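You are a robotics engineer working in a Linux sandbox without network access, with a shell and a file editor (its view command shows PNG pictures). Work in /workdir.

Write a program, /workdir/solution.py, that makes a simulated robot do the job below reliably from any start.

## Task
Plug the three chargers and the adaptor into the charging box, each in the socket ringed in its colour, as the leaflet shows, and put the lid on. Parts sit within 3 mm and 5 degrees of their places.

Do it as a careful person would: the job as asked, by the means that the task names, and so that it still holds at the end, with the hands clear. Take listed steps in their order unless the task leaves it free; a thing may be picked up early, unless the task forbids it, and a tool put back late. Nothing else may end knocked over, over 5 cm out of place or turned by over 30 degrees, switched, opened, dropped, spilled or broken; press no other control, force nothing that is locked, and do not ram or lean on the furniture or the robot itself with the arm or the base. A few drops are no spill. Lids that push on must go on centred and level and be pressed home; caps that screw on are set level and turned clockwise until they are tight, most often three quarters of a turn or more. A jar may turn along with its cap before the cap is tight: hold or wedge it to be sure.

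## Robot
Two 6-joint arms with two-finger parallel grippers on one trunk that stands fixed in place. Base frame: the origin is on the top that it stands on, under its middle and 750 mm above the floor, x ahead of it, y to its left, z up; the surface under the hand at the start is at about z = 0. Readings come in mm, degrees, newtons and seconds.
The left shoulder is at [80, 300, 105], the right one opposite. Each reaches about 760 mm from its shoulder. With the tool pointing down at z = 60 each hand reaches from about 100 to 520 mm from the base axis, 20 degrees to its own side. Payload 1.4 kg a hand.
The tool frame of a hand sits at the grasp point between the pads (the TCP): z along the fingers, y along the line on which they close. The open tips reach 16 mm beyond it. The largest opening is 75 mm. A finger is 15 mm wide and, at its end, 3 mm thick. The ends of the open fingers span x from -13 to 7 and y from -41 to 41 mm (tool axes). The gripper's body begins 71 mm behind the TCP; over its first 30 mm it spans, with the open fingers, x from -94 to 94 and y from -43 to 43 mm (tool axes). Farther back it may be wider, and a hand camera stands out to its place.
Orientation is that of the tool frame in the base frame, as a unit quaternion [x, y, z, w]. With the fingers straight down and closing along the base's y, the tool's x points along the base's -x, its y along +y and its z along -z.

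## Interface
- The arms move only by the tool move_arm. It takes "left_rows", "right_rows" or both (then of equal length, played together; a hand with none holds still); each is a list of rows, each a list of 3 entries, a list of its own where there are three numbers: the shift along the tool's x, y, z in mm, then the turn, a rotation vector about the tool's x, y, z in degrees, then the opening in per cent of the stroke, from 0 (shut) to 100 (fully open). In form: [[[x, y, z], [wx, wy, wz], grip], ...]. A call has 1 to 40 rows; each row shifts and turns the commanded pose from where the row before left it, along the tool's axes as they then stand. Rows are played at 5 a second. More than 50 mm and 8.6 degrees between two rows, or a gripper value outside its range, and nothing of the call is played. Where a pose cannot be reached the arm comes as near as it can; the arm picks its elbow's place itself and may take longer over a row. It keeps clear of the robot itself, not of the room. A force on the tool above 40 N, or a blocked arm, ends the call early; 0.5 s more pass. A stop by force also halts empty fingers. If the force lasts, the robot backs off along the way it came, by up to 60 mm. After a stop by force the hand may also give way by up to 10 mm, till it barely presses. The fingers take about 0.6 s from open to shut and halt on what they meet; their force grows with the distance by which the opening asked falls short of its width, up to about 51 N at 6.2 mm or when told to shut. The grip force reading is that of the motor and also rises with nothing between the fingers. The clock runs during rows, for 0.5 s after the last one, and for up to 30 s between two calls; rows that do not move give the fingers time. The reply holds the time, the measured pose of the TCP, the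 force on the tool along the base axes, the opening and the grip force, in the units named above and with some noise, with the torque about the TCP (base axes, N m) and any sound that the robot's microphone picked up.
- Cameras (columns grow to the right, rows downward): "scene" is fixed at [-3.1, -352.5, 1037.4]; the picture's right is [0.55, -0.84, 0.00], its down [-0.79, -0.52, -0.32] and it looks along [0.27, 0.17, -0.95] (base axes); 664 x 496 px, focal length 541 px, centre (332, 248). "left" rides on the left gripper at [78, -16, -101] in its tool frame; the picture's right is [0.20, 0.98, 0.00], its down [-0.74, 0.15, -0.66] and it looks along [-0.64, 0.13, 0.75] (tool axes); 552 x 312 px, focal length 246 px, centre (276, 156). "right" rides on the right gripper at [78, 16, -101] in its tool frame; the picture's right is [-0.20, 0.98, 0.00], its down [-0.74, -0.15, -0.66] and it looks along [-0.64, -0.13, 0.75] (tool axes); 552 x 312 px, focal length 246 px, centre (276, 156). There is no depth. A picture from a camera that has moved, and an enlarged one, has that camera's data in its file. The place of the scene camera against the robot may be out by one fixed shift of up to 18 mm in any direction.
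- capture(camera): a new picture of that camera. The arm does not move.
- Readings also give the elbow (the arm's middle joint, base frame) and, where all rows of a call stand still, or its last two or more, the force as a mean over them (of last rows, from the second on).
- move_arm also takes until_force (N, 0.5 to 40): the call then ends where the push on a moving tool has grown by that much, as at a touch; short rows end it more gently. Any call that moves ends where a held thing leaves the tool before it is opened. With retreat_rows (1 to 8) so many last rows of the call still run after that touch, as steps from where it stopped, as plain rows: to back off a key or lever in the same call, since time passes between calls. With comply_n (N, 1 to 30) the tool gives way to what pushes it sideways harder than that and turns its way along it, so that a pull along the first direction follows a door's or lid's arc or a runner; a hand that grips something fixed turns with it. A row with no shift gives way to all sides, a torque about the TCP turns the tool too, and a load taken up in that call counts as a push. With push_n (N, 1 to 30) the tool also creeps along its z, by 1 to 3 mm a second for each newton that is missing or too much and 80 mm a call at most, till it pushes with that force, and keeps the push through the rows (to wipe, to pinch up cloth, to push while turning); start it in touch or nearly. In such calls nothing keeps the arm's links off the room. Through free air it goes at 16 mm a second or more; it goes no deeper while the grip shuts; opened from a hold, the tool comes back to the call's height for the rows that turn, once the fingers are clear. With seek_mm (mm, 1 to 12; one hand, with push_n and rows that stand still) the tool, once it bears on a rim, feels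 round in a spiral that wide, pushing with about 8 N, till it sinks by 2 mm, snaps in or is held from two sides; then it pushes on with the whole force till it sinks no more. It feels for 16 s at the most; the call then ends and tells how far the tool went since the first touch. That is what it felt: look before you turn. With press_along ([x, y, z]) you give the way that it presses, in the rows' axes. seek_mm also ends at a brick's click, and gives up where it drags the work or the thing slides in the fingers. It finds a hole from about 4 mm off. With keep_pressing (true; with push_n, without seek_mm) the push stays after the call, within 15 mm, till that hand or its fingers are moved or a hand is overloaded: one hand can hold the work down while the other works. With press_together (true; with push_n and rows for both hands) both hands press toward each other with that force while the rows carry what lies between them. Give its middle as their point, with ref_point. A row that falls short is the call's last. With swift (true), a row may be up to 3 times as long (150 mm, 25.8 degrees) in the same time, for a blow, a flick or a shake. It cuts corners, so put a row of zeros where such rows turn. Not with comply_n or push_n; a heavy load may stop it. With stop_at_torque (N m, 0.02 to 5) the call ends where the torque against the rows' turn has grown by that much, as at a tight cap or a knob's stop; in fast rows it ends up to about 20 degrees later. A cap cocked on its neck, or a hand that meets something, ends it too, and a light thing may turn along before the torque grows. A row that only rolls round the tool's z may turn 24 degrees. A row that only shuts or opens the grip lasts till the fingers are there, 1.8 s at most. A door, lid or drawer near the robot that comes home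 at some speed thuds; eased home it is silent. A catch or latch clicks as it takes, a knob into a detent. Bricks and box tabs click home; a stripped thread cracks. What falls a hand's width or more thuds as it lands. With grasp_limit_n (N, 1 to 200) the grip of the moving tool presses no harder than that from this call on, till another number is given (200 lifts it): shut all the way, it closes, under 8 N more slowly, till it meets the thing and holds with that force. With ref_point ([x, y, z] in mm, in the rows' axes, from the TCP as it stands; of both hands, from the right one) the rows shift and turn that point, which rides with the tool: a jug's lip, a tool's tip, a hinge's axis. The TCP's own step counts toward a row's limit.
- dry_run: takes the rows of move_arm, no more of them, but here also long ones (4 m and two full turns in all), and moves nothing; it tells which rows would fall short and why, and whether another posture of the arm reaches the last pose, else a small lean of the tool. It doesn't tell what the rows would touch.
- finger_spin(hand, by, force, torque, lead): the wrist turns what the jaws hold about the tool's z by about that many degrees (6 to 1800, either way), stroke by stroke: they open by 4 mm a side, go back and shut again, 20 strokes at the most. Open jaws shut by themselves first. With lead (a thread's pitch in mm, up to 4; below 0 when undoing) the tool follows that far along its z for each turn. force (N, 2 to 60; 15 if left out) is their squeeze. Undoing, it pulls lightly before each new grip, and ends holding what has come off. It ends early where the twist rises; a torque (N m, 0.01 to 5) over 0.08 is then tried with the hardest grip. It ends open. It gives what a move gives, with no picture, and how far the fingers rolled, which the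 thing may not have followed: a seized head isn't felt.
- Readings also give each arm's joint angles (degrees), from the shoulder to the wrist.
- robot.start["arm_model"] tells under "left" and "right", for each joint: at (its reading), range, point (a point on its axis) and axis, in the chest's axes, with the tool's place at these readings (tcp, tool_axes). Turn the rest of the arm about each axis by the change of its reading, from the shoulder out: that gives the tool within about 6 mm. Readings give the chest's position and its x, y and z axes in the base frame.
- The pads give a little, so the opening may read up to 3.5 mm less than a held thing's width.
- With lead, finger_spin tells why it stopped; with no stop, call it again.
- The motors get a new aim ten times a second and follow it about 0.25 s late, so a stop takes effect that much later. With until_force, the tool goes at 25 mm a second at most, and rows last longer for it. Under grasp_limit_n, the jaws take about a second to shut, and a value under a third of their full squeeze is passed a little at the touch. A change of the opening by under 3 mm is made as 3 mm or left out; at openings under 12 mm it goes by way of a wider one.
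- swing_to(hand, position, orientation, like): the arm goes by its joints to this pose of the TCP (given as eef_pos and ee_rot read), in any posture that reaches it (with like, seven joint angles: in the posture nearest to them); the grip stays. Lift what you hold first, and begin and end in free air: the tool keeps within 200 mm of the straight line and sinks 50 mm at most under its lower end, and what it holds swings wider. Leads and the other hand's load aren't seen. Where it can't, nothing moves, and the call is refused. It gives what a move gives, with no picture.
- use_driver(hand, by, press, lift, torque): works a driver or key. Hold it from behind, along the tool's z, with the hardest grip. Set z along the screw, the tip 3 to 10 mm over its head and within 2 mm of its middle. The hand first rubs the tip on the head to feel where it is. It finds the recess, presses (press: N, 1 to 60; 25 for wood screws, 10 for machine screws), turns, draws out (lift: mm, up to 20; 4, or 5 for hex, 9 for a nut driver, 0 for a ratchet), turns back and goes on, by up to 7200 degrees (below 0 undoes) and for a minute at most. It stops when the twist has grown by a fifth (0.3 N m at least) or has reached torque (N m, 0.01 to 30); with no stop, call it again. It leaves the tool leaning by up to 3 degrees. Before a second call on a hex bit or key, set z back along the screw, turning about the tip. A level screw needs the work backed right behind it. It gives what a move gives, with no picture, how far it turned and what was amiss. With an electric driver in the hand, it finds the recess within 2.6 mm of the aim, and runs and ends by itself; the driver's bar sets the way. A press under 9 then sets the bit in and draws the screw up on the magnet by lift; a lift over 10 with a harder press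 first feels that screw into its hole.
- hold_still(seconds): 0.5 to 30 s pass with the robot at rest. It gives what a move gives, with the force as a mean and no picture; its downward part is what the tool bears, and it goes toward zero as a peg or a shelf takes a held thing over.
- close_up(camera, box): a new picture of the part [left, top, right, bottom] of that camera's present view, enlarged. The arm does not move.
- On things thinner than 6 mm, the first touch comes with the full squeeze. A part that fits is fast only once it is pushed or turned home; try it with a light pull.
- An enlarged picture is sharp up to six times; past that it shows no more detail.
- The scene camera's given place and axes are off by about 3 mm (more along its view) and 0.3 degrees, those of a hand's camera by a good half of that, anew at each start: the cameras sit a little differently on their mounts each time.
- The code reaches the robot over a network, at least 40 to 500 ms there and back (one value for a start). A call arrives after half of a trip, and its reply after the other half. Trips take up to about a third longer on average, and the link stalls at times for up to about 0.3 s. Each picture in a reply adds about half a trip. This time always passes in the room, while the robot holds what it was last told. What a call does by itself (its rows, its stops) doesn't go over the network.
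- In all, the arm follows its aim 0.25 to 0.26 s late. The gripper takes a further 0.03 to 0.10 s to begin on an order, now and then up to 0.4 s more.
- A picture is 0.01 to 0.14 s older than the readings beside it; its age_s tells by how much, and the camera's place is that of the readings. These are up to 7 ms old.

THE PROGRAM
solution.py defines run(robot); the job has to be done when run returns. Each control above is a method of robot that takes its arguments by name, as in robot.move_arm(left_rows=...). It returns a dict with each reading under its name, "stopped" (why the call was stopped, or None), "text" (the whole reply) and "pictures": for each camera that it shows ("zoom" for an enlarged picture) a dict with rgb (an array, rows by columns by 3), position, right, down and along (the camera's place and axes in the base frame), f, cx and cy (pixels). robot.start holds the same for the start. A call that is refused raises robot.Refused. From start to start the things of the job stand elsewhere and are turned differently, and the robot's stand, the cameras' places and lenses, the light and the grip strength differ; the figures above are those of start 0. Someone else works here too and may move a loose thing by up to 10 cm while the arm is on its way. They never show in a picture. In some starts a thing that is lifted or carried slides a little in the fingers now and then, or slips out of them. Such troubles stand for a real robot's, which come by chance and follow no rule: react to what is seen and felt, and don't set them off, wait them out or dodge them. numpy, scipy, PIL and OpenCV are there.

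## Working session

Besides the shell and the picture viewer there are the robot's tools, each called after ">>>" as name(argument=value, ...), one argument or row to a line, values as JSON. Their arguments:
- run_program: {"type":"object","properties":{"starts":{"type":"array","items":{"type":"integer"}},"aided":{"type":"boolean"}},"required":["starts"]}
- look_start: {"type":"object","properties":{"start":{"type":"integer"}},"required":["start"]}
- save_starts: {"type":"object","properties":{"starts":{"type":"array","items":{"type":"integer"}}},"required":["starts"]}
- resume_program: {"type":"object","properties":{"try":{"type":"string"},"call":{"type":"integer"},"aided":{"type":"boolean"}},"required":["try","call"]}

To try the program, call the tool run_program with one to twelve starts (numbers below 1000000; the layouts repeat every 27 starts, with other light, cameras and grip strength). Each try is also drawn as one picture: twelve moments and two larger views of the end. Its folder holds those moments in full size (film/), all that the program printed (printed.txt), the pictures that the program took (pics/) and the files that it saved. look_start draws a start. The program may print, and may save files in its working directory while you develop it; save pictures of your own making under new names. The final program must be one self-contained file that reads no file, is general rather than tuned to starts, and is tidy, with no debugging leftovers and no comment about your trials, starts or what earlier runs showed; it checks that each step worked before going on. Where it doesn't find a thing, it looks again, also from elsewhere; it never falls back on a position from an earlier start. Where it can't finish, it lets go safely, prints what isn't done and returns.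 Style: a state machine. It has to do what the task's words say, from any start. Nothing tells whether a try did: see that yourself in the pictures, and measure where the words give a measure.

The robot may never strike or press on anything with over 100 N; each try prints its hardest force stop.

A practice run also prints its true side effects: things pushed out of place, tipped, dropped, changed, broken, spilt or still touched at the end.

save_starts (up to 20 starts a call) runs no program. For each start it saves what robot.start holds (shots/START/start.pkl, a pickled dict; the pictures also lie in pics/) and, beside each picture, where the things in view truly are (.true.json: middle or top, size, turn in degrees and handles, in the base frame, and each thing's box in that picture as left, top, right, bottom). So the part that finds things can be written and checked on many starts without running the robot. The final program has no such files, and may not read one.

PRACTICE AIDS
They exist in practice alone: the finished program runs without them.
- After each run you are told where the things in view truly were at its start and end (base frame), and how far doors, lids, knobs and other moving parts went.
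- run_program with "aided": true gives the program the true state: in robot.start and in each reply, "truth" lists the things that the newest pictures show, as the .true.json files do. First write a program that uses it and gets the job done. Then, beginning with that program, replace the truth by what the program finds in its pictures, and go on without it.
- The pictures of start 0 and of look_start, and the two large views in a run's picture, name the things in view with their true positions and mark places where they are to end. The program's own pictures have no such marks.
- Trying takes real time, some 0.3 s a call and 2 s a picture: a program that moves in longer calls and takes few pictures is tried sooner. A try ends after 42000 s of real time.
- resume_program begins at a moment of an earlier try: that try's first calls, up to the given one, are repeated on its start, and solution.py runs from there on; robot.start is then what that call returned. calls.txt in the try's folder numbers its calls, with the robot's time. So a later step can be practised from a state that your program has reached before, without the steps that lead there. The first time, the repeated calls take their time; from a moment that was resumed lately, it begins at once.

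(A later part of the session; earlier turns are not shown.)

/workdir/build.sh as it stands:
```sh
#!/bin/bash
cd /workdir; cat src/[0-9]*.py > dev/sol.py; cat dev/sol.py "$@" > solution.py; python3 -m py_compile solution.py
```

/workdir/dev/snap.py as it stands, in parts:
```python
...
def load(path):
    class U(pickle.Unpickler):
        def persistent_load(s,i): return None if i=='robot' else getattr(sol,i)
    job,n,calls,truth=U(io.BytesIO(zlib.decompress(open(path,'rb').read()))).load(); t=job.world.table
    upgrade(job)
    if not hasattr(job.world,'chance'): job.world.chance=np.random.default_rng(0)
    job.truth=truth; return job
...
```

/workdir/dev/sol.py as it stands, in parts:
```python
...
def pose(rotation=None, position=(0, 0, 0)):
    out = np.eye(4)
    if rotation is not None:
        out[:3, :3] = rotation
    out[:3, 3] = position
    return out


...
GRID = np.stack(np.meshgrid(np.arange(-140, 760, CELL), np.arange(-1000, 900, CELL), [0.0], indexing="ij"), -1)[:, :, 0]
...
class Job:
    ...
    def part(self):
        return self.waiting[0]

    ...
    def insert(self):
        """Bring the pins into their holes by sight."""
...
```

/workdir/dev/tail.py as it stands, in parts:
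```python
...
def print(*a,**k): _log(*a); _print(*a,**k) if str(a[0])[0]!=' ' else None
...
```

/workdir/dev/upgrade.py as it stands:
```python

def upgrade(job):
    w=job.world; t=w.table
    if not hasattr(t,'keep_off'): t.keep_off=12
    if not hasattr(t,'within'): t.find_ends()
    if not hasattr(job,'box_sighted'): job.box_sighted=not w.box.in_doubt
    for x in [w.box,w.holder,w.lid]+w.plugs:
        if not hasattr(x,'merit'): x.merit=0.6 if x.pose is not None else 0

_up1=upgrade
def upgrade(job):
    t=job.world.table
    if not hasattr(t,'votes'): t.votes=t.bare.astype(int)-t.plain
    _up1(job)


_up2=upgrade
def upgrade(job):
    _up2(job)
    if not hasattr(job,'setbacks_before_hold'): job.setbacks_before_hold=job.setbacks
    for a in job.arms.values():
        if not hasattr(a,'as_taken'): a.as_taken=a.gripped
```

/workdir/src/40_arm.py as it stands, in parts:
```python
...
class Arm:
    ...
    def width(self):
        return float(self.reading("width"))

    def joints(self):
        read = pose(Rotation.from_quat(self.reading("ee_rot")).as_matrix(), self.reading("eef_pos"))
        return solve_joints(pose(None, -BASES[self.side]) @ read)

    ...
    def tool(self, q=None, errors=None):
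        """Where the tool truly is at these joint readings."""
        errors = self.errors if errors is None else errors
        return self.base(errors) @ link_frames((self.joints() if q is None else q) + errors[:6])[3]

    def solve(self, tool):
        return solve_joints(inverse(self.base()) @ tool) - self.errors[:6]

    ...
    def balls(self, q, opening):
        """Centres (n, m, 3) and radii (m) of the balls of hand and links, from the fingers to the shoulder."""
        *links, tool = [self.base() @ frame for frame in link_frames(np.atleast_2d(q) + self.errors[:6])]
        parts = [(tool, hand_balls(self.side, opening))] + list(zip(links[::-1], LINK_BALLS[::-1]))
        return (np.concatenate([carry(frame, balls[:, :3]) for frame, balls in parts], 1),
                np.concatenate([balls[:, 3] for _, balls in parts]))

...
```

>>> run_program(
  starts=[457],
  aided=true,
)

```text
start 457: the program ran to its end; ended at 261 s after 120 calls; force stops 0; side effects: none; picture: runs/086_start457/film.png
truly, at the start (base frame, mm): blue charger middle [125.0, -120.0, 13.0], turned -175.0 degrees; black charger middle [294.0, -309.0, 17.0], turned 51.0 degrees; pink charger middle [316.0, 162.0, 14.0], turned 10.0 degrees; grey adaptor middle [356.0, -1.0, 20.0], turned 56.0 degrees; charging box lid middle [255.0, 279.0, 18.0], turned -1.0 degrees; charging box cord middle [493.0, -198.0, 21.0]; battery cover middle [300.0, 400.0, 8.0], turned -105.0 degrees; charger holder middle [261.0, -197.0, 14.0], turned -87.0 degrees; camera body middle [287.0, 484.0, 18.0], turned -78.0 degrees; leaflet middle [542.0, 90.0, 133.0], turned -89.0 degrees; camera battery middle [180.0, 410.0, 14.0], turned -15.0 degrees; charging box middle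 [220.0, 30.0, 41.0], turned -90.0 degrees; leaflet middle [509.0, 640.0, 133.0], turned -90.0 degrees
truly, at the end (base frame, mm): blue charger middle [196.0, -289.0, 13.0], turned 30.0 degrees; black charger middle [294.0, -309.0, 17.0], turned 51.0 degrees; pink charger middle [316.0, 162.0, 14.0], turned 10.0 degrees; grey adaptor middle [356.0, -1.0, 20.0], turned 56.0 degrees; charging box lid middle [255.0, 279.0, 18.0], turned -1.0 degrees; charger holder middle [261.0, -197.0, 14.0], turned -87.0 degrees; camera battery middle [180.0, 410.0, 14.0], turned -15.0 degrees; camera body middle [287.0, 484.0, 18.0], turned -78.0 degrees; battery cover middle [300.0, 400.0, 8.0], turned -105.0 degrees; charging box cord middle [494.0, -198.0, 21.0]; charging box middle [221.0, 30.0, 41.0], turned -90.0 degrees; leaflet middle [509.0, 640.0, 133.0], turned -90.0 degrees
setback take the right arm has not arrived;
```

```bash
cd /workdir; grep -n "==\|SETBACK\|CUT\|GOGAP\|dry" runs/086_start457/log.txt | cut -c1-200 | head -60
```

```text
1:[0] == begin  t=0 real=0
13:[11] == survey  t=0 real=17
16:[14] == choose  t=14 real=21
17:[14] == inspect  t=14 real=25
41:[31] == choose  t=58 real=52
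42:[31] == inspect  t=58 real=56
67:[49] == choose  t=116 real=92
68:[50] == take blue right w34 tilt -45 q[ 55. -44.  72.  24.  27. -30.] t=116 real=97
70:[52]    CUT take 24 rows: row 20 (row 20: the arm would meet the robot's body; short by 2.0 mm and 6.0 degrees)
72:[52]    GOGAP 30.1 8.3 cut
73:[52] !! SETBACK the right arm has not arrived
74:[52] == withdraw  t=127 real=101
78:[56]    CUT withdraw 6 rows: row 2 (row 2: the arm would meet the robot's body; short by 15.0 mm and 0.0 degrees)
80:[56]    GOGAP 50.1 0.2 cut
82:[57] == choose  t=133 real=105
83:[57] == inspect  t=133 real=109
88:[61] == choose  t=144 real=116
89:[62]    dry right hand would fall short: row 2, 3, 4, 5, 6 (row 2: the arm would meet the robot's body; short by 4.0 mm and 8.0 degrees; no clear posture reaches 
90:[62] == choose  t=144 real=133
91:[63] == take blue right w34 tilt 15 q[ 80.  13.  29.  62.  -5. -15.] t=144 real=150
109:[77] == bring  t=188 real=165
110:[78] == set_down table [ 200. -283.   13.] tilt 17 q[-32. -13.  56.  56.  13.  58.] t=188 real=171
120:[85] == choose  t=209 real=185
121:[85] == inspect  t=209 real=187
125:[88] == choose  t=214 real=191
126:[89] == take blue right w34 tilt -4 q[-12. -26.  58.  57.  -5.  79.] t=214 real=196
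141:[100] == bring  t=230 real=205
142:[101] == set_down table [ 192. -285.   13.] tilt -4 q[ -9. -22.  56.  54.  -4.  50.] t=230 real=210
152:[108] == choose  t=244 real=220
153:[108] == inspect  t=244 real=221
157:[111] == choose  t=249 real=225
158:[112] == take blue right w34 tilt 37 q[-29.  16.  40.  66.  16.  27.] t=249 real=227
```

```bash
cd /workdir; ./build.sh dev/tail.py; cat dev/verdict.py; df -h /workdir | tail -1
```

```text
import sys,glob,re; sys.path.insert(0,'/workdir/dev')
from snap import *
Z={'blue charger':(88,42),'black charger':(36,46),'pink charger':(-16,44),'grey adaptor':(-84,43),'charging box lid':(0,94)}
for d in sorted(sum([glob.glob(f'/workdir/runs/{a}*') for a in sys.argv[1:]],[])):
    fs=sorted(glob.glob(d+'/snap_*.bin'),key=lambda f:int(f.split('snap_')[1].split('_')[0]))
    if not fs: continue
    j=load(fs[-1]); t=j.truth; b=np.array(t['charging box']['centre']); out=''
    for n,(y,z) in Z.items():
        e=np.array(t[n]['centre'])-[b[0],b[1]+y,z]; out+=f" {n.split()[0][:4]}{'' if np.abs(e).max()<1.5 else e.round().astype(int).tolist()}"
    if not __import__("os").path.exists(d+"/log.txt"): print(d,"NO LOG"); continue
    log=open(d+'/log.txt').read()
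    F=[np.linalg.norm(np.array(x.split(),float)) for x in re.findall(r'move \{[^}]*\} \[([^\]]*)\]',log)]
    print(d.split('/')[-1],out,'| waiting',len(j.waiting),'setbacks',log.count('SETBACK'),'press_top',log.count('== press_top'),'takes',log.count('== take'),f'maxF {max(F+[0]):.0f}','EXC'*('Traceback' in log))
/dev/vda        252G   15G   67G  19% /
```

>>> run_program(
  starts=[1024,1007,1001,1008,1014,1015,1025,1017,1023,1022,1013,1021],
  aided=true,
)

```text
start 1024: the program ran to its end; ended at 945 s after 538 calls; force stops 0; side effects: none; picture: runs/087_start1024/film.png
truly, at the start (base frame, mm): blue charger middle [125.0, -120.0, 13.0], turned -175.0 degrees; black charger middle [294.0, -309.0, 17.0], turned 51.0 degrees; pink charger middle [316.0, 162.0, 14.0], turned 10.0 degrees; grey adaptor middle [356.0, -1.0, 20.0], turned 56.0 degrees; charging box lid middle [255.0, 279.0, 18.0], turned -1.0 degrees; charging box cord middle [493.0, -198.0, 21.0]; battery cover middle [300.0, 400.0, 8.0], turned -105.0 degrees; charger holder middle [261.0, -197.0, 14.0], turned -87.0 degrees; camera body middle [287.0, 484.0, 18.0], turned -78.0 degrees; leaflet middle [542.0, 90.0, 133.0], turned -89.0 degrees; camera battery middle [180.0, 410.0, 14.0], turned -15.0 degrees; charging box middle [220.0, 30.0, 41.0], turned -90.0 degrees; leaflet middle [509.0, 640.0, 133.0], turned -90.0 degrees
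truly, at the end (base frame, mm): charging box lid middle [220.0, 30.0, 94.0], turned -90.0 degrees; camera battery middle [180.0, 410.0, 14.0], turned -15.0 degrees; camera body middle [287.0, 484.0, 18.0], turned -78.0 degrees; battery cover middle [300.0, 400.0, 8.0], turned -105.0 degrees; charger holder middle [261.0, -200.0, 14.0], turned -88.0 degrees; charging box cord middle [493.0, -198.0, 21.0]; leaflet middle [521.0, 644.0, 133.0], turned -87.0 degrees; charging box plug middle [637.0, -270.0, 160.0], turned -90.0 degrees; charging box middle [220.0, 30.0, 41.0], turned -90.0 degrees

start 1007: the program ran to its end; ended at 1478 s after 694 calls; force stops 0; side effects: none; picture: runs/087_start1007/film.png
truly, at the start (base frame, mm): blue charger middle [409.0, -161.0, 13.0], turned 0.0 degrees; black charger middle [393.0, -442.0, 17.0], turned -68.0 degrees; pink charger middle [146.0, -245.0, 14.0], turned 59.0 degrees; grey adaptor middle [201.0, -463.0, 20.0], turned -35.0 degrees; charging box lid middle [264.0, 123.0, 18.0], turned 7.0 degrees; camera body middle [337.0, 334.0, 18.0], turned -78.0 degrees; battery cover middle [350.0, 250.0, 8.0], turned -105.0 degrees; charger holder middle [320.0, -355.0, 14.0], turned -90.0 degrees; charging box cord middle [543.0, -348.0, 21.0]; camera battery middle [230.0, 260.0, 14.0], turned -15.0 degrees; steel thumb nut middle [225.0, 350.0, 8.0], turned 90.0 degrees; charging box middle [270.0, -120.0, 41.0], turned -90.0 degrees; leaflet middle [559.0, 490.0, 133.0], turned -90.0 degrees; leaflet middle [596.0, -100.0, 133.0], turned -90.0 degrees; charging box plug middle [687.0, -420.0, 160.0], turned -90.0 degrees
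truly, at the end (base frame, mm): charging box lid middle [270.0, -120.0, 94.0], turned 90.0 degrees; charger holder middle [320.0, -356.0, 14.0], turned -90.0 degrees; steel thumb nut middle [225.0, 350.0, 8.0], turned 90.0 degrees; camera body middle [337.0, 334.0, 18.0], turned -78.0 degrees; camera battery middle [230.0, 260.0, 14.0], turned -15.0 degrees; charging box middle [270.0, -120.0, 41.0], turned -90.0 degrees; battery cover middle [350.0, 250.0, 8.0], turned -105.0 degrees; charging box cord middle [543.0, -348.0, 21.0]; leaflet middle [559.0, 490.0, 133.0], turned -90.0 degrees; charging box plug middle [687.0, -420.0, 160.0], turned -90.0 degrees; leaflet middle [596.0, -100.0, 133.0], turned -90.0 degrees
setback insert the right arm was stopped in row 8 (right hand): the held thing left the tool; the commanded pose is now the measured one; setback withdraw the blue part has slipped out; setback set_down the right arm was stopped in row 5 (right hand): the held thing left the tool; the commanded pose is now the measured one; setback withdraw the pink part has slipped out;

start 1001: the program ran to its end; ended at 1290 s after 728 calls; force stops 0; side effects: none; picture: runs/087_start1001/film.png
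truly, at the start (base frame, mm): black charger middle [156.0, -498.0, 17.0], turned -98.0 degrees; pink charger middle [1.0, -572.0, 14.0], turned -163.0 degrees; grey adaptor middle [354.0, -307.0, 20.0], turned -57.0 degrees; charging box lid middle [257.0, -83.0, 18.0], turned -7.0 degrees; leaflet middle [510.0, 290.0, 133.0], turned -90.0 degrees; leaflet middle [544.0, -280.0, 133.0], turned -90.0 degrees; charging box middle [220.0, -320.0, 41.0], turned -90.0 degrees; camera body middle [287.0, 134.0, 18.0], turned -78.0 degrees; camera bracket middle [306.0, 488.0, 9.0], turned -96.0 degrees; battery cover middle [300.0, 50.0, 8.0], turned -105.0 degrees; charging box cord middle [493.0, -548.0, 21.0]; charger holder middle [264.0, -553.0, 14.0], turned -90.0 degrees; camera battery middle [180.0, 60.0, 14.0], turned -15.0 degrees
truly, at the end (base frame, mm): blue charger middle [219.0, -232.0, 42.0], turned 90.0 degrees; charging box lid middle [220.0, -320.0, 94.0], turned -90.0 degrees; wrist cuff middle [185.0, 440.0, 44.0], turned -82.0 degrees; charging box middle [220.0, -320.0, 41.0], turned -90.0 degrees; charger holder middle [265.0, -553.0, 14.0], turned -91.0 degrees; leaflet middle [544.0, -280.0, 133.0], turned -90.0 degrees; steel thumb nut middle [175.0, 150.0, 8.0], turned 90.0 degrees; charging box cord middle [493.0, -548.0, 21.0]; leaflet middle [510.0, 290.0, 133.0], turned -90.0 degrees; camera body middle [287.0, 134.0, 18.0], turned -78.0 degrees; camera battery middle [180.0, 60.0, 14.0], turned -15.0 degrees; battery cover middle [300.0, 50.0, 8.0], turned -105.0 degrees
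setback scout not found: pink; setback take the black part is not where it was; setback set_down the right arm was stopped in row 5 (right hand): the held thing left the tool; the commanded pose is now the measured one; setback withdraw the pink part has slipped out;

start 1008: the program ran to its end; ended at 978 s after 535 calls; force stops 0; side effects: none; picture: runs/087_start1008/film.png
truly, at the start (base frame, mm): blue charger middle [388.0, -202.0, 13.0], turned 91.0 degrees; black charger middle [425.0, -405.0, 17.0], turned 129.0 degrees; pink charger middle [385.0, -327.0, 14.0], turned -96.0 degrees; grey adaptor middle [48.0, -496.0, 20.0], turned 81.0 degrees; charging box lid middle [338.0, -68.0, 18.0], turned -6.0 degrees; leaflet middle [559.0, 290.0, 133.0], turned -90.0 degrees; charging box middle [270.0, -320.0, 41.0], turned -90.0 degrees; leaflet middle [596.0, -273.0, 133.0], turned -90.0 degrees; camera body middle [337.0, 134.0, 18.0], turned -78.0 degrees; camera bracket middle [356.0, 488.0, 9.0], turned -96.0 degrees; wrist cuff middle [235.0, 440.0, 44.0], turned -82.0 degrees; steel thumb nut middle [225.0, 150.0, 8.0], turned 90.0 degrees; charger holder middle [320.0, -555.0, 14.0], turned -90.0 degrees; marker block middle [240.0, 535.0, 16.0], turned -100.0 degrees; camera battery middle [230.0, 60.0, 14.0], turned -15.0 degrees; charging box cord middle [543.0, -548.0, 21.0]
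truly, at the end (base frame, mm): charging box lid middle [270.0, -321.0, 94.0], turned 90.0 degrees; wrist cuff middle [235.0, 440.0, 44.0], turned -82.0 degrees; charging box middle [270.0, -320.0, 41.0], turned -90.0 degrees; marker block middle [240.0, 535.0, 16.0], turned -100.0 degrees; camera bracket middle [356.0, 488.0, 9.0], turned -96.0 degrees; charger holder middle [320.0, -555.0, 14.0], turned -90.0 degrees; steel thumb nut middle [225.0, 150.0, 8.0], turned 90.0 degrees; leaflet middle [596.0, -273.0, 133.0], turned -90.0 degrees; charging box cord middle [543.0, -548.0, 21.0]; camera body middle [337.0, 134.0, 18.0], turned -78.0 degrees; leaflet middle [559.0, 290.0, 133.0], turned -90.0 degrees; camera battery middle [230.0, 60.0, 14.0], turned -15.0 degrees

start 1014: the program ran to its end; ended at 910 s after 512 calls; force stops 0; side effects: none; picture: runs/087_start1014/film.png
truly, at the start (base frame, mm): blue charger middle [388.0, 137.0, 13.0], turned -39.0 degrees; black charger middle [177.0, -211.0, 19.0], turned 99.0 degrees; pink charger middle [294.0, -101.0, 14.0], turned 120.0 degrees; grey adaptor middle [365.0, -268.0, 20.0], turned 83.0 degrees; charging box lid middle [255.0, 307.0, 18.0], turned 4.0 degrees; battery cover middle [350.0, 450.0, 8.0], turned -105.0 degrees; charger holder middle [320.0, -155.0, 14.0], turned -90.0 degrees; charging box cord middle [543.0, -148.0, 21.0]; leaflet middle [585.0, 119.0, 133.0], turned -90.0 degrees; charging box middle [270.0, 80.0, 41.0], turned -90.0 degrees; camera body middle [337.0, 534.0, 18.0], turned -78.0 degrees; steel thumb nut middle [225.0, 550.0, 8.0], turned 90.0 degrees; leaflet middle [559.0, 690.0, 133.0], turned -90.0 degrees
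truly, at the end (base frame, mm): blue charger middle [270.0, 168.0, 42.0], turned -90.0 degrees; charging box lid middle [270.0, 80.0, 94.0], turned -90.0 degrees; camera battery middle [230.0, 460.0, 14.0], turned -15.0 degrees; steel thumb nut middle [225.0, 550.0, 8.0], turned 90.0 degrees; battery cover middle [350.0, 450.0, 8.0], turned -105.0 degrees; camera body middle [337.0, 534.0, 18.0], turned -78.0 degrees; charger holder middle [320.0, -152.0, 14.0], turned -91.0 degrees; charging box cord middle [543.0, -148.0, 21.0]; charging box middle [270.0, 80.0, 41.0], turned -90.0 degrees; leaflet middle [559.0, 690.0, 133.0], turned -90.0 degrees
setback take the blue part is not where it was;

start 1015: the program ran to its end; ended at 745 s after 497 calls; force stops 0; side effects: none; picture: runs/087_start1015/film.png
truly, at the start (base frame, mm): blue charger middle [386.0, -555.0, 35.0], turned 180.0 degrees; black charger middle [64.0, -599.0, 17.0], turned -27.0 degrees; pink charger middle [346.0, -271.0, 14.0], turned 76.0 degrees; grey adaptor middle [240.0, -555.0, 36.0], turned 180.0 degrees; charging box lid middle [261.0, -80.0, 18.0], turned -13.0 degrees; leaflet middle [509.0, 290.0, 133.0], turned -90.0 degrees; leaflet middle [530.0, -226.0, 133.0], turned -91.0 degrees; charging box middle [220.0, -320.0, 41.0], turned -90.0 degrees; camera body middle [287.0, 134.0, 18.0], turned -78.0 degrees; camera bracket middle [306.0, 488.0, 9.0], turned -96.0 degrees; battery cover middle [300.0, 50.0, 8.0], turned -105.0 degrees; steel thumb nut middle [175.0, 150.0, 8.0], turned 90.0 degrees; charging box cord middle [493.0, -548.0, 21.0]; charger holder middle [270.0, -555.0, 14.0], turned -90.0 degrees; camera battery middle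 [180.0, 60.0, 14.0], turned -15.0 degrees; charging box plug middle [637.0, -620.0, 160.0], turned -90.0 degrees
truly, at the end (base frame, mm): blue charger middle [220.0, -232.0, 42.0], turned -90.0 degrees; charging box lid middle [220.0, -320.0, 94.0], turned -90.0 degrees; charging box middle [220.0, -320.0, 41.0], turned -90.0 degrees; camera bracket middle [306.0, 488.0, 9.0], turned -96.0 degrees; charger holder middle [270.0, -554.0, 14.0], turned -91.0 degrees; leaflet middle [530.0, -226.0, 133.0], turned -91.0 degrees; charging box cord middle [493.0, -548.0, 21.0]; leaflet middle [509.0, 290.0, 133.0], turned -90.0 degrees; camera body middle [287.0, 134.0, 18.0], turned -78.0 degrees
setback take the right arm was stopped in row 5 (right hand): the held thing left the tool; the commanded pose is now the measured one; setback withdraw the black part has slipped out;

start 1025: the program ran to its end; ended at 802 s after 517 calls; force stops 0; side effects: none; picture: runs/087_start1025/film.png
truly, at the start (base frame, mm): blue charger middle [135.0, -604.0, 13.0], turned 178.0 degrees; black charger middle [417.0, -464.0, 17.0], turned -51.0 degrees; pink charger middle [236.0, -591.0, 14.0], turned 31.0 degrees; grey adaptor middle [99.0, -509.0, 20.0], turned -144.0 degrees; charging box lid middle [253.0, -181.0, 18.0], turned 11.0 degrees; camera bracket middle [356.0, 388.0, 9.0], turned -96.0 degrees; leaflet middle [559.0, 190.0, 133.0], turned -90.0 degrees; wrist cuff middle [235.0, 340.0, 44.0], turned -82.0 degrees; leaflet middle [576.0, -385.0, 133.0], turned -90.0 degrees; charging box middle [270.0, -420.0, 41.0], turned -90.0 degrees; marker block middle [240.0, 435.0, 16.0], turned -100.0 degrees; battery cover middle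 [350.0, -50.0, 8.0], turned -105.0 degrees; camera body middle [337.0, 34.0, 18.0], turned -78.0 degrees; steel thumb nut middle [225.0, 50.0, 8.0], turned 90.0 degrees; camera battery middle [230.0, -40.0, 14.0], turned -15.0 degrees; charger holder middle [320.0, -655.0, 14.0], turned -90.0 degrees
truly, at the end (base frame, mm): grey adaptor middle [270.0, -504.0, 43.0], turned 90.0 degrees; charging box lid middle [270.0, -420.0, 94.0], turned -90.0 degrees; charging box middle [270.0, -420.0, 41.0], turned -90.0 degrees; marker block middle [240.0, 435.0, 16.0], turned -100.0 degrees; wrist cuff middle [235.0, 340.0, 44.0], turned -82.0 degrees; camera bracket middle [356.0, 388.0, 9.0], turned -96.0 degrees; leaflet middle [576.0, -385.0, 133.0], turned -90.0 degrees; charger holder middle [320.0, -656.0, 14.0], turned -91.0 degrees; camera battery middle [230.0, -40.0, 14.0], turned -15.0 degrees; battery cover middle [350.0, -50.0, 8.0], turned -105.0 degrees; charging box cord middle [543.0, -648.0, 21.0]

start 1017: the program ran to its end; ended at 753 s after 486 calls; force stops 0; side effects: none; picture: runs/087_start1017/film.png
truly, at the start (base frame, mm): blue charger middle [101.0, -568.0, 13.0], turned -95.0 degrees; black charger middle [52.0, -450.0, 17.0], turned -11.0 degrees; pink charger middle [434.0, -409.0, 14.0], turned 73.0 degrees; grey adaptor middle [363.0, -668.0, 20.0], turned 153.0 degrees; charging box lid middle [282.0, -77.0, 18.0], turned 12.0 degrees; leaflet middle [559.0, 290.0, 133.0], turned -90.0 degrees; charging box middle [270.0, -320.0, 41.0], turned -90.0 degrees; camera body middle [337.0, 134.0, 18.0], turned -78.0 degrees; leaflet middle [601.0, -295.0, 133.0], turned -90.0 degrees; camera bracket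 middle [356.0, 488.0, 9.0], turned -96.0 degrees; steel thumb nut middle [225.0, 150.0, 8.0], turned 90.0 degrees; battery cover middle [350.0, 50.0, 8.0], turned -105.0 degrees; charger holder middle [320.0, -555.0, 14.0], turned -90.0 degrees; camera battery middle [230.0, 60.0, 14.0], turned -15.0 degrees; charging box cord middle [543.0, -548.0, 21.0]
truly, at the end (base frame, mm): blue charger middle [269.0, -232.0, 42.0], turned 90.0 degrees; charging box lid middle [270.0, -319.0, 94.0], turned -90.0 degrees; charging box middle [269.0, -320.0, 41.0], turned -90.0 degrees; camera bracket middle [356.0, 488.0, 9.0], turned -96.0 degrees; charger holder middle [320.0, -555.0, 14.0], turned -90.0 degrees; leaflet middle [601.0, -295.0, 133.0], turned -90.0 degrees; charging box cord middle [543.0, -548.0, 21.0]; camera body middle [337.0, 134.0, 18.0], turned -78.0 degrees; leaflet middle [559.0, 290.0, 133.0], turned -90.0 degrees

start 1023: the program ran to its end; ended at 1735 s after 980 calls; force stops 0; side effects: none; picture: runs/087_start1023/film.png
truly, at the start (base frame, mm): blue charger middle [404.0, -4.0, 13.0], turned 81.0 degrees; black charger middle [123.0, 54.0, 17.0], turned -157.0 degrees; grey adaptor middle [275.0, -258.0, 20.0], turned 45.0 degrees; charging box lid middle [307.0, 341.0, 18.0], turned -5.0 degrees; battery cover middle [350.0, 450.0, 8.0], turned -105.0 degrees; charger holder middle [320.0, -155.0, 14.0], turned -90.0 degrees; leaflet middle [599.0, 200.0, 133.0], turned -91.0 degrees; charging box cord middle [543.0, -148.0, 21.0]; camera battery middle [230.0, 460.0, 14.0], turned -15.0 degrees; charging box middle [270.0, 80.0, 41.0], turned -90.0 degrees; camera body middle [337.0, 534.0,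 18.0], turned -78.0 degrees; charging box plug middle [687.0, -220.0, 160.0], turned -90.0 degrees; steel thumb nut middle [225.0, 550.0, 8.0], turned 90.0 degrees; leaflet middle [559.0, 690.0, 133.0], turned -90.0 degrees
truly, at the end (base frame, mm): blue charger middle [270.0, 168.0, 42.0], turned -90.0 degrees; black charger middle [270.0, 116.0, 46.0], turned 90.0 degrees; charging box lid middle [270.0, 80.0, 94.0], turned -90.0 degrees; camera battery middle [230.0, 460.0, 14.0], turned -15.0 degrees; steel thumb nut middle [225.0, 550.0, 8.0], turned 90.0 degrees; battery cover middle [350.0, 450.0, 8.0], turned -105.0 degrees; camera body middle [337.0, 534.0, 18.0], turned -78.0 degrees; charger holder middle [320.0, -152.0, 14.0], turned -90.0 degrees; charging box cord middle [543.0, -148.0, 21.0]; charging box middle [270.0, 80.0, 41.0], turned -90.0 degrees; leaflet middle [559.0, 690.0, 133.0], turned -90.0 degrees
setback insert the right arm was stopped in row 9 (right hand): the held thing left the tool; the commanded pose is now the measured one; setback withdraw the black part has slipped out; setback set_down the right arm was stopped in row 6 (right hand): the held thing left the tool; the commanded pose is now the measured one; setback withdraw the black part has slipped out; setback take the right arm was stopped in row 5 (right hand): the held thing left the tool; the commanded pose is now the measured one; setback withdraw the black part has slipped out; setback set_down the right arm was stopped in row 6 (right hand): the held thing left the tool; the commanded pose is now the measured one; setback withdraw the grey part has slipped out;

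start 1022: the program ran to its end; ended at 845 s after 473 calls; force stops 0; side effects: none; picture: runs/087_start1022/film.png
truly, at the start (base frame, mm): blue charger middle [417.0, 45.0, 13.0], turned -18.0 degrees; black charger middle [127.0, -140.0, 17.0], turned -96.0 degrees; pink charger middle [154.0, 14.0, 14.0], turned 148.0 degrees; grey adaptor middle [235.0, -257.0, 20.0], turned -4.0 degrees; charging box lid middle [319.0, 337.0, 18.0], turned 2.0 degrees; battery cover middle [350.0, 450.0, 8.0], turned -105.0 degrees; charger holder middle [320.0, -155.0, 14.0], turned -90.0 degrees; charging box cord middle [543.0, -148.0, 21.0]; leaflet middle [590.0, 118.0, 133.0], turned -93.0 degrees; charging box middle [270.0, 80.0, 41.0], turned -90.0 degrees; camera body middle [337.0, 534.0, 18.0], turned -78.0 degrees; charging box plug middle [687.0, -220.0, 160.0], turned -90.0 degrees; leaflet middle [559.0, 690.0, 133.0], turned -90.0 degrees
truly, at the end (base frame, mm): charging box lid middle [270.0, 80.0, 94.0], turned -90.0 degrees; camera battery middle [230.0, 460.0, 14.0], turned -15.0 degrees; steel thumb nut middle [225.0, 550.0, 8.0], turned 90.0 degrees; battery cover middle [350.0, 450.0, 8.0], turned -105.0 degrees; camera body middle [337.0, 534.0, 18.0], turned -78.0 degrees; charger holder middle [320.0, -153.0, 14.0], turned -90.0 degrees; charging box cord middle [543.0, -148.0, 21.0]; wrist cuff middle [235.0, 840.0, 44.0], turned -82.0 degrees; charging box middle [270.0, 80.0, 41.0], turned -90.0 degrees; leaflet middle [559.0, 690.0, 133.0], turned -90.0 degrees
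setback take the left arm stays short of its aim;

start 1013: the program ran to its end; ended at 777 s after 461 calls; force stops 0; side effects: none; picture: runs/087_start1013/film.png
truly, at the start (base frame, mm): blue charger middle [392.0, -413.0, 13.0], turned 135.0 degrees; black charger middle [134.0, -435.0, 17.0], turned -40.0 degrees; pink charger middle [385.0, -309.0, 14.0], turned -105.0 degrees; grey adaptor middle [132.0, -647.0, 25.0], turned 58.0 degrees; charging box lid middle [245.0, -87.0, 18.0], turned -12.0 degrees; leaflet middle [559.0, 290.0, 133.0], turned -90.0 degrees; charging box middle [270.0, -320.0, 41.0], turned -90.0 degrees; leaflet middle [598.0, -290.0, 133.0], turned -90.0 degrees; camera body middle [337.0, 134.0, 18.0], turned -78.0 degrees; camera bracket middle [356.0, 488.0, 9.0], turned -96.0 degrees; steel thumb nut middle [225.0, 150.0, 8.0], turned 90.0 degrees; battery cover middle [350.0, 50.0, 8.0], turned -105.0 degrees; marker block middle [240.0, 535.0, 16.0], turned -100.0 degrees; camera battery middle [230.0, 60.0, 14.0], turned -15.0 degrees; charging box cord middle [543.0, -548.0, 21.0]; charger holder middle [259.0, -585.0, 14.0], turned -89.0 degrees
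truly, at the end (base frame, mm): charging box lid middle [270.0, -321.0, 94.0], turned 90.0 degrees; wrist cuff middle [235.0, 440.0, 44.0], turned -82.0 degrees; charging box middle [270.0, -320.0, 41.0], turned -90.0 degrees; marker block middle [240.0, 535.0, 16.0], turned -100.0 degrees; camera bracket middle [356.0, 488.0, 9.0], turned -96.0 degrees; charger holder middle [261.0, -593.0, 14.0], turned -88.0 degrees; steel thumb nut middle [225.0, 150.0, 8.0], turned 90.0 degrees; leaflet middle [598.0, -290.0, 133.0], turned -90.0 degrees; charging box cord middle [543.0, -548.0, 21.0]; camera body middle [337.0, 134.0, 18.0], turned -78.0 degrees; leaflet middle [559.0, 290.0, 133.0], turned -90.0 degrees; camera battery middle [230.0, 60.0, 14.0], turned -15.0 degrees

start 1021: the program ran to its end; ended at 520 s after 353 calls; force stops 0; side effects: none; picture: runs/087_start1021/film.png
truly, at the start (base frame, mm): blue charger middle [432.0, -545.0, 35.0], turned 179.0 degrees; black charger middle [29.0, -533.0, 17.0], turned -6.0 degrees; pink charger middle [438.0, -226.0, 14.0], turned -161.0 degrees; grey adaptor middle [390.0, -642.0, 20.0], turned -162.0 degrees; charging box lid middle [238.0, -79.0, 18.0], turned 13.0 degrees; leaflet middle [559.0, 290.0, 133.0], turned -90.0 degrees; charger holder middle [316.0, -543.0, 14.0], turned -91.0 degrees; camera body middle [337.0, 134.0, 18.0], turned -78.0 degrees; camera bracket middle [356.0, 488.0, 9.0], turned -96.0 degrees; wrist cuff middle [235.0, 440.0, 44.0], turned -82.0 degrees; steel thumb nut middle [225.0, 150.0, 8.0], turned 90.0 degrees; battery cover middle [350.0, 50.0, 8.0], turned -105.0 degrees; camera battery middle [230.0, 60.0, 14.0], turned -15.0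 degrees; charging box middle [270.0, -320.0, 41.0], turned -90.0 degrees; charging box cord middle [543.0, -548.0, 21.0]
truly, at the end (base frame, mm): charging box lid middle [270.0, -319.0, 94.0], turned 90.0 degrees; wrist cuff middle [235.0, 440.0, 44.0], turned -82.0 degrees; charging box middle [270.0, -320.0, 41.0], turned -90.0 degrees; marker block middle [240.0, 535.0, 16.0], turned -100.0 degrees; camera bracket middle [356.0, 488.0, 9.0], turned -96.0 degrees; charger holder middle [316.0, -546.0, 14.0], turned -92.0 degrees; steel thumb nut middle [225.0, 150.0, 8.0], turned 90.0 degrees; leaflet middle [599.0, -286.0, 133.0], turned -89.0 degrees; charging box cord middle [543.0, -548.0, 21.0]; camera body middle [337.0, 134.0, 18.0], turned -78.0 degrees; leaflet middle [559.0, 290.0, 133.0], turned -90.0 degrees; camera battery middle [230.0, 60.0, 14.0], turned -15.0 degrees
```

```bash
cd /workdir; python3 dev/verdict.py 087; grep -H "CUT" runs/087*/log.txt | sed 's/runs.087_start//; s/.log.txt//' | cut -c1-170; grep -h GOGAP runs/087*/log.txt | awk '{print $3,$4,$5}' | sort -rn | head -8; grep -h GOGAP runs/087*/log.txt | awk '{print $4,$3,$5}' | sort -rn | head -4; grep -c "no free way" runs/087*/log.txt | tr '\n' ' '
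```

```text
087_start1001  blue blac pink grey char | waiting 0 setbacks 4 press_top 0 takes 14 maxF 22 
087_start1007  blue blac pink grey char | waiting 0 setbacks 4 press_top 1 takes 18 maxF 31 
087_start1008  blue blac pink grey char | waiting 0 setbacks 0 press_top 0 takes 12 maxF 28 
087_start1013  blue blac pink grey char | waiting 0 setbacks 0 press_top 0 takes 12 maxF 22 
087_start1014  blue blac pink grey char | waiting 1 setbacks 1 press_top 0 takes 14 maxF 22 
087_start1015  blue blac pink grey char | waiting 0 setbacks 2 press_top 0 takes 10 maxF 22 
087_start1017  blue blac pink grey char | waiting 1 setbacks 0 press_top 0 takes 11 maxF 25 
087_start1021  blue blac pink grey char | waiting 0 setbacks 0 press_top 0 takes 8 maxF 22 
087_start1022  blue blac pink grey char | waiting 0 setbacks 1 press_top 0 takes 12 maxF 23 
087_start1023  blue blac pink grey char | waiting 0 setbacks 8 press_top 0 takes 19 maxF 22 
087_start1024  blue blac pink grey char | waiting 0 setbacks 0 press_top 0 takes 14 maxF 23 
087_start1025  blue blac pink grey char | waiting 0 setbacks 0 press_top 0 takes 14 maxF 24 
1001:[84]    CUT scout 8 rows: row 6 (row 6: the arm would meet the other arm; short by 22.0 mm and 7.0 degrees)
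1001:[90]    CUT scout 6 rows: row 3 (row 3: the arm would meet the other arm; short by 5.0 mm and 2.0 degrees)
1001:[92]    CUT scout 3 rows: row 2 (row 2: the arm would meet the other arm; short by 19.0 mm and 7.0 degrees)
23.2 7.3 cut
21.9 2.4 
19.9 2.5 
19.0 1.9 
18.8 7.4 cut
18.5 7.5 cut
18.0 2.0 
17.6 2.0 
7.5 18.5 cut
7.4 18.8 cut
7.3 23.2 cut
2.5 19.9 
runs/087_start1001/log.txt:0 runs/087_start1007/log.txt:0 runs/087_start1008/log.txt:0 runs/087_start1013/log.txt:0 runs/087_start1014/log.txt:0 runs/087_start1015/log.txt:0 runs/087_start1017/log.txt:0 runs/087_start1021/log.txt:0 runs/087_start1022/log.txt:0 runs/087_start1023/log.txt:0 runs/087_start1024/log.txt:0 runs/087_start1025/log.txt:0 
```

```bash
cd /workdir; cat dev/snap.py | head -30; python3 - <<'EOF'
import sys,glob; sys.path.insert(0,'/workdir/dev')
from snap import *
fs=sorted(glob.glob('runs/087_start1024/snap_*.bin'),key=lambda f:int(f.split('snap_')[1].split('_')[0]))
last=None
for f in fs:
    j=load(f); t=j.truth
    c=[(k,v['centre']) for k,v in t.items() if 'leaflet' in k]
    if c!=last: print(f.split('/')[-1],c); last=c
EOF
```

```text
import sys,pickle,zlib,io; sys.path.insert(0,'/workdir/dev')
import sol; from sol import *
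np.set_printoptions(precision=1,suppress=True,linewidth=170)
exec(open('/workdir/dev/upgrade.py').read())
def load(path):
    class U(pickle.Unpickler):
        def persistent_load(s,i): return None if i=='robot' else getattr(sol,i)
    job,n,calls,truth=U(io.BytesIO(zlib.decompress(open(path,'rb').read()))).load(); t=job.world.table
    upgrade(job)
    if not hasattr(job.world,'chance'): job.world.chance=np.random.default_rng(0)
    job.truth=truth; return job
def tilt(T): return round(math.degrees(math.atan2(T[2,0],-T[2,2])))
def chain(job,p=None):
    w=job.world; p=p or job.part; keep=p.pose; out=''
    r=Regrasps(w,p,True,0,False)
    for k in range(5):
        c,arm,g=r.first_grasp()
        if not np.isfinite(c): out+=' NONE'; break
        c2,stn=r.next_station(arm,g); c0=grasp_costs(w,arm,p,[Station('table',p.pose)],[g])[0,0]; c1=grasp_costs(w,arm,p,[stn],[g])[0,0]
        out+=f"\n ({c:.1f}) {arm.side[0].upper()} w{g.width} {tilt(p.pose@g.frame)}[{c0:.1f}] > {stn.kind} {stn.pose[:2,3].round()} yaw {heading(stn.pose):.0f} {tilt(stn.pose@g.frame)}[{c1:.1f}] q{np.degrees(arm.solve(stn.pose@g.frame)).round()}"; p.pose=stn.pose
        if stn.final: break
    p.pose=keep; return out
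if __name__=='__main__':
    for f in sys.argv[1:]: print(f,chain(load(f)))
snap_000_begin.bin [('leaflet', [509.0, 640.0, 133.0])]
snap_031_choose.bin [('leaflet', [542.0, 90.0, 133.0])]
snap_118_choose.bin [('leaflet', [509.0, 640.0, 133.0])]
snap_274_choose.bin [('leaflet', [542.0, 90.0, 133.0])]
snap_341_choose.bin [('leaflet', [521.0, 644.0, 133.0])]
snap_385_choose.bin [('leaflet', [542.0, 90.0, 133.0])]
snap_445_choose.bin [('leaflet', [521.0, 644.0, 133.0])]
snap_490_choose.bin [('leaflet', [542.0, 90.0, 133.0])]
snap_515_bring.bin [('leaflet', [521.0, 644.0, 133.0])]
snap_534_check_lid.bin [('leaflet', [542.0, 90.0, 133.0])]
snap_538_choose.bin [('leaflet', [521.0, 644.0, 133.0])]
```

```bash
cd /workdir; grep "== take\|== set_down\|== insert\|== cover\|GOGAP" runs/087_start1024/log.txt | awk -F'[][]' '$2>100 && $2<345' | cut -c1-130; sed -n '/^class TableMap/,/^def likely_spots/p' src/55_eyes.py; sed -n 1,30p src/55_eyes.py
```

```text
[110] == set_down table [ 200. -283.   13.] tilt -8 q[ -8. -26.  57.  58.  -8.  82.] t=232 real=380
[123] == take blue right w34 tilt 35 q[-44.   5.  51.  59.  24.  42.] t=261 real=410
[135] == set_down holder [ 350. -196.   27.] tilt -54 q[ -2.  13.  26.  58.  53. -98.] t=274 real=434
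[155] == take blue right w34 tilt -13 q[ 21.  10.  20.  55.  12. -71.] t=316 real=476
[167] == insert socket [220. 117.  34.] tilt -14 q[ 70.  40. -26.  70. -14.  70.] t=330 real=489
[199] == take black right w40 tilt 28 q[-15.  31.  11.  74.  10.  23.] t=376 real=540
[212] == set_down holder [ 289. -197.   25.] tilt -62 q[  -6.    6.   38.   63.   59. -110.] t=390 real=551
[232] == take black right w40 tilt -14 q[ 25.  -3.  33.  55.  13. -67.] t=428 real=596
[243] == insert socket [221.  66.  36.] tilt -14 q[ 67.  27.  -7.  63. -13.  67.] t=442 real=610
[275] == take pink left w36 tilt 27 q[  -6.   -0.   49.   33.  -29. -106.] t=497 real=702
[294] == set_down table [380. 381.  14.] tilt 28 q[-3. 20. 26. 46. 26. 87.] t=528 real=728
[308] == take pink left w36 tilt 31 q[ 36.  39.  -1.  71. -27. -49.] t=561 real=759
[320] == set_down holder [ 333. -195.   27.] tilt -58 q[-55.  33.   6.  -4. -28.  19.] t=575 real=773
[335]    GOGAP 15.2 0.9 
[342] == take pink right w36 tilt -14 q[ 21.   5.  23.  57.  13. -71.] t=624 real=819
class TableMap:
    """Where bare wood has been seen, and where it ends at the leaflets and at the wall on the right."""

    LEAFLET_SLOPE = 0.42  # mm that a leaflet leans back for each mm of height
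    AHEAD, BESIDE = 400.0, BASES["right"][1] - 120  # the arms stand in at least this much free space

    def __init__(self):
        self.bare, self.plain = np.zeros((2,) + GRID.shape[:2], bool)
        self.votes = np.zeros(GRID.shape[:2], int)  # views that show a cell bare, less those that show it plain
        self.keep_off = 12.0  # from the wall
        self.find_ends()

    def note(self, view, solids):
        """Add what a view shows; returns the cells that it shows bare."""
        seen = in_sight(view, 0)
        for block in solids:
            seen[seen] &= ~block.hides(view.eye, GRID[seen], -8.0)
        bare = ndimage.binary_opening(seen & (from_above(view, view.likeness("wood"), 0) > 0.5), iterations=2)
        islands, _ = ndimage.label(bare)
        bare &= np.bincount(islands.ravel())[islands] * CELL ** 2 > 6000
        plain = seen & (from_above(view, view.likeness("plain"), 0) > 0.5)
        self.bare |= bare
        self.plain |= plain
        self.votes += bare.astype(int) - plain
        self.find_ends()
        return bare

    def find_ends(self):
        """Find the cells within the leaflets and the wall, and how far the wood in sight reaches."""
        x, y = GRID[..., 0], GRID[..., 1]
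        wood = self.bare & (self.votes >= 0)
        wood = ndimage.binary_propagation(wood & (x < self.AHEAD), mask=wood)  # not that pictured on a leaflet
        coming = [ndimage.uniform_filter1d(cells.astype(float), 25, 0, origin=-12) for cells in (self.plain, wood)]
        upright = self.plain & ~wood & (coming[0] > 0.25) & (coming[1] < 0.08) & (x > self.AHEAD)
        feet = np.where(upright, x, x.max()).min(0)
        last_wood = np.where(wood, x, 0).max(0).clip(self.AHEAD + 40)
        feet, ends = (ndimage.minimum_filter1d(ndimage.grey_opening(ndimage.median_filter(line, 55), 45), 7)
                      for line in (feet, np.minimum(feet, last_wood)))
        self.ahead = CELL * (ndimage.distance_transform_edt(x < ends) - ndimage.distance_transform_edt(x > ends))
        rows = (x[:, 0] > 0) & (x[:, 0] < self.AHEAD)
        self.side = min(np.percentile(np.where(self.bare, y, 0)[rows].min(1), 20), self.BESIDE)
        beyond = self.plain[rows][np.abs(y[rows] - self.side + 40) < 40]
        walled = beyond.sum() > 0.1 * beyond.size and self.side < self.BESIDE
        self.within = (x < feet - 6) & (y > (self.side + 6 if walled else -np.inf))

    def room(self, points):
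        """Room for an arm: a leaflet or the wall may begin wherever the wood in sight ends."""
        cells = np.nan_to_num(points[..., :2] - points[..., 2:] * (self.LEAFLET_SLOPE, 0) - GRID[0, 0, :2]) / CELL
        ahead = ndimage.map_coordinates(self.ahead, np.moveaxis(cells, -1, 0), order=1, mode="nearest")
        return np.minimum(0.92 * ahead, points[..., 1] - self.side - self.keep_off)

    def ends_unseen(self, points):
        """Whether the wood in sight ends near some points, though nothing has been seen to stand there."""
        near = GRID[self.within & (np.linalg.norm(GRID - points.mean(0), axis=-1) < 280)]
        return bool((self.room(near) < -self.keep_off - 20).any())

    def is_bare(self, points):
        rows, columns = ((points[:, :2] - GRID[0, 0, :2]) / CELL).round().astype(int).T
        return self.bare[rows.clip(0, len(GRID) - 1), columns.clip(0, GRID.shape[1] - 1)].mean() > 0.9

    def bare_spots(self, radius):
        bare = ndimage.distance_transform_edt(ndimage.binary_closing(self.bare, iterations=2)) * CELL > radius
        return GRID[::5, ::5][bare[::5, ::5], :2]


def stencils(thing, cells):
    """For each paint and height: weights that ask for it where a thing has it, and against it close by."""
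    def stencil(wanted, unwanted):
        return wanted / wanted.sum() - unwanted / unwanted.sum()

    small, out = isinstance(thing, Plug), collections.defaultdict(float)
    for block in thing.solids(thing.resting("back", 0, 0, 0) if small else np.eye(4)):
        if block.paint:
            low, high = block.corners().min(0), block.corners().max(0)
            beyond = np.maximum(low[:2] - cells, cells - high[:2]).max(-1)
            close_by = np.abs(beyond - (25 if small else 10)) < 6
            out[block.paint, high[2] * (0.7 if small else 1)] += stencil(beyond <= 0, close_by)
    for (*middle, height), inner, outer, paint in thing.marks:
        if paint:
            radius = np.linalg.norm(cells - middle, axis=-1)
            ring = stencil((radius > inner - 0.5) & (radius < outer + 0.5), radius < inner - 3)
            out["white", height] -= ring
            if paint in ("blue", "pink"):
                out[paint, height] += ring
    return out


def likely_spots(view, thing, free, count):


# ---------------------------------------------------------------- finding things

CELL = 4.0
GRID = np.stack(np.meshgrid(np.arange(-140, 760, CELL), np.arange(-1000, 900, CELL), [0.0], indexing="ij"), -1)[:, :, 0]


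def in_sight(view, height):
    """Which cells of the table a view shows well, at a height over it."""
    points = GRID + (0, 0, height)
    return view.shows(points) & (unit(view.eye - points)[..., 2] > 0.36)


def from_above(view, image, height):
    """An image of a view laid over the table's cells, as though all in it were at one height."""
    return view.sample(image, view.project(GRID + (0, 0, height)))


class TableMap:
    """Where bare wood has been seen, and where it ends at the leaflets and at the wall on the right."""

    LEAFLET_SLOPE = 0.42  # mm that a leaflet leans back for each mm of height
    AHEAD, BESIDE = 400.0, BASES["right"][1] - 120  # the arms stand in at least this much free space

    def __init__(self):
        self.bare, self.plain = np.zeros((2,) + GRID.shape[:2], bool)
        self.votes = np.zeros(GRID.shape[:2], int)  # views that show a cell bare, less those that show it plain
        self.keep_off = 12.0  # from the wall
        self.find_ends()
```

View /workdir/runs/087_start1024/film.png

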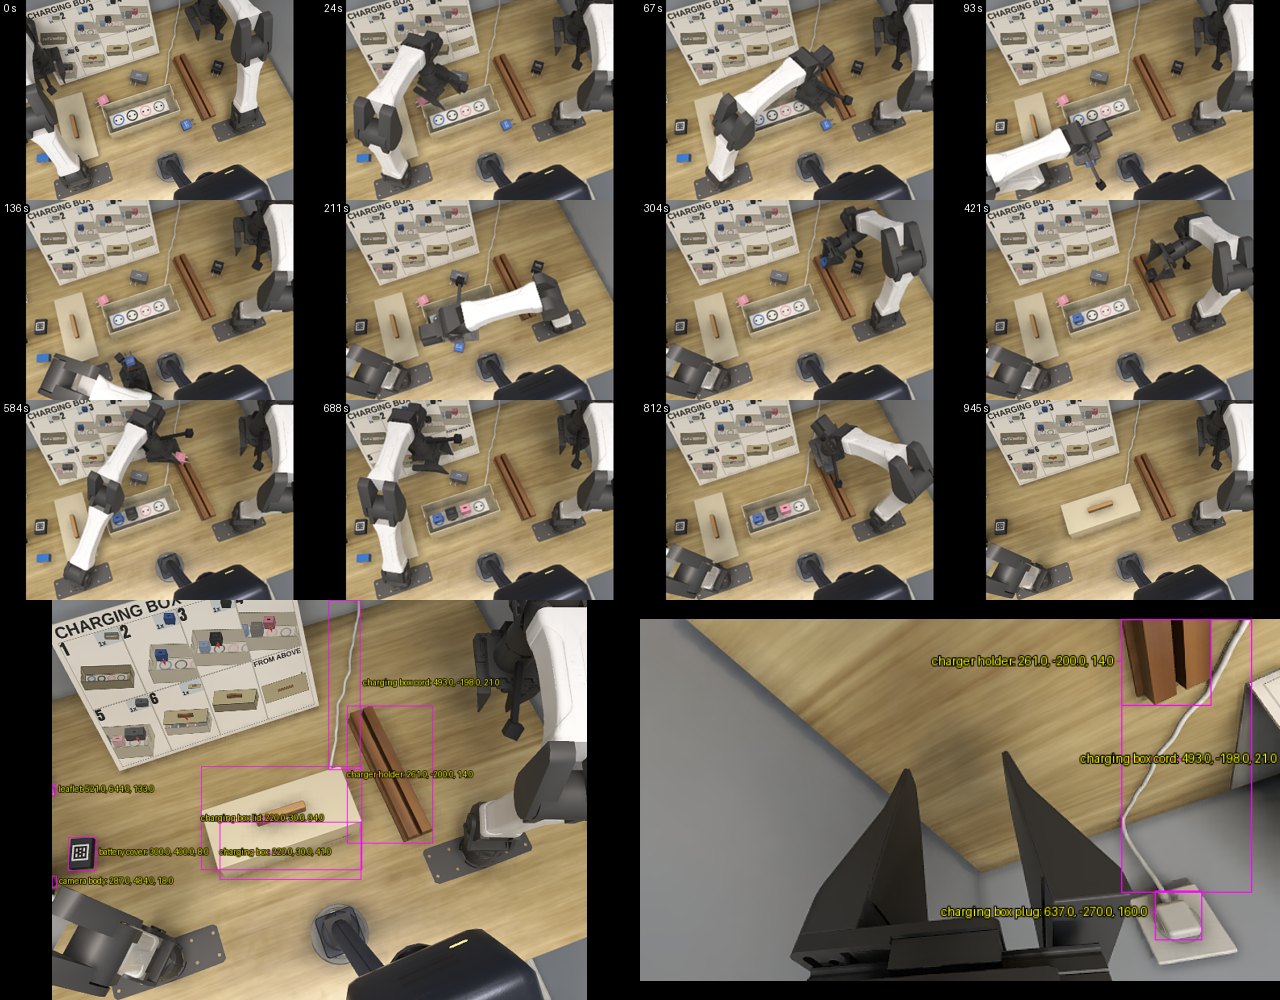

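```bash
cd /workdir; python3 - <<'EOF'
import sys,glob; sys.path.insert(0,'/workdir/dev')
from snap import *
import json
for f in glob.glob('shots/25/pics/*scene.true.json')[:1]:
    print([t for t in (lambda d: d if isinstance(d,list) else d.get('things',d))(json.load(open(f))) if 'leaflet' in t['name']])
fs=sorted(glob.glob('runs/087_start1024/snap_*.bin'),key=lambda f:int(f.split('snap_')[1].split('_')[0]))
for f in fs:
    n=int(f.split('snap_')[1].split('_')[0])
    if not 270<n<325: continue
    j=load(f); t=j.world.table; a=j.arms['left']
    ys=np.arange(280,640,40); ends=[GRID[(t.ahead[:,int((y+1000)/4)]>0).sum()-1,0,0] for y in ys]
    c,r=a.balls(a.joints(),a.width()); c=c[0]; m=c[:,1]+r>420
    print(f.split('/')[-1],np.array(ends,int),'tool',a.tool()[:3,3].round(),'reach',(c[m,0]+r[m]/0.92-0.42*c[m,2]).max().round() if m.any() else None)
    if 'take' in f:
        q=a.solve(j.part.pose@j.grasp.frame); c,r=a.balls(q,60); c=c[0]; k=(c[:,0]+r/0.92-0.42*c[:,2]).argmax(); print('   grasp',c[k].round(),r[k].round(),(c[k,0]+r[k]/.92-.42*c[k,2]).round())
EOF
```

```text
[{'name': 'leaflet', 'centre': [542.0, 90.0, 133.0], 'size': [420.0, 193.0, 265.0], 'yaw': -89.0, 'tilt': 0, 'foot_top_z': [0.0, 265.0], 'box': [0, 0, 319, 219]}, {'name': 'leaflet', 'centre': [509.0, 640.0, 133.0], 'size': [420.0, 193.0, 265.0], 'yaw': -90.0, 'tilt': 0, 'foot_top_z': [0.0, 265.0]}]
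snap_274_choose.bin [440 440 440 440 436 436 436 436 436] tool [306. 143. 132.] reach None
snap_275_take.bin [440 440 440 440 436 436 436 436 436] tool [306. 143. 132.] reach None
   grasp [346. 161.   8.] 3.0 345.0
snap_293_bring.bin [440 440 440 440 436 436 436 436 436] tool [310. 161.  48.] reach None
snap_294_set_down.bin [440 440 440 440 436 436 436 436 436] tool [310. 161.  48.] reach None
snap_303_choose.bin [440 440 440 440 436 436 436 436 436] tool [379. 400.  63.] reach 298.0
snap_303_inspect.bin [440 440 440 440 436 436 436 436 436] tool [379. 400.  63.] reach 298.0
snap_307_choose.bin [440 440 440 440 436 436 436 436 436] tool [374. 423.  94.] reach 382.0
snap_308_take.bin [440 440 440 440 436 436 436 436 436] tool [374. 423.  94.] reach 382.0
   grasp [419. 503.  30.] 13.0 420.0
snap_319_bring.bin [440 440 440 440 436 436 436 436 436] tool [382. 405.  49.] reach 404.0
snap_320_set_down.bin [440 440 440 440 436 436 436 436 436] tool [382. 405.  49.] reach 404.0
```

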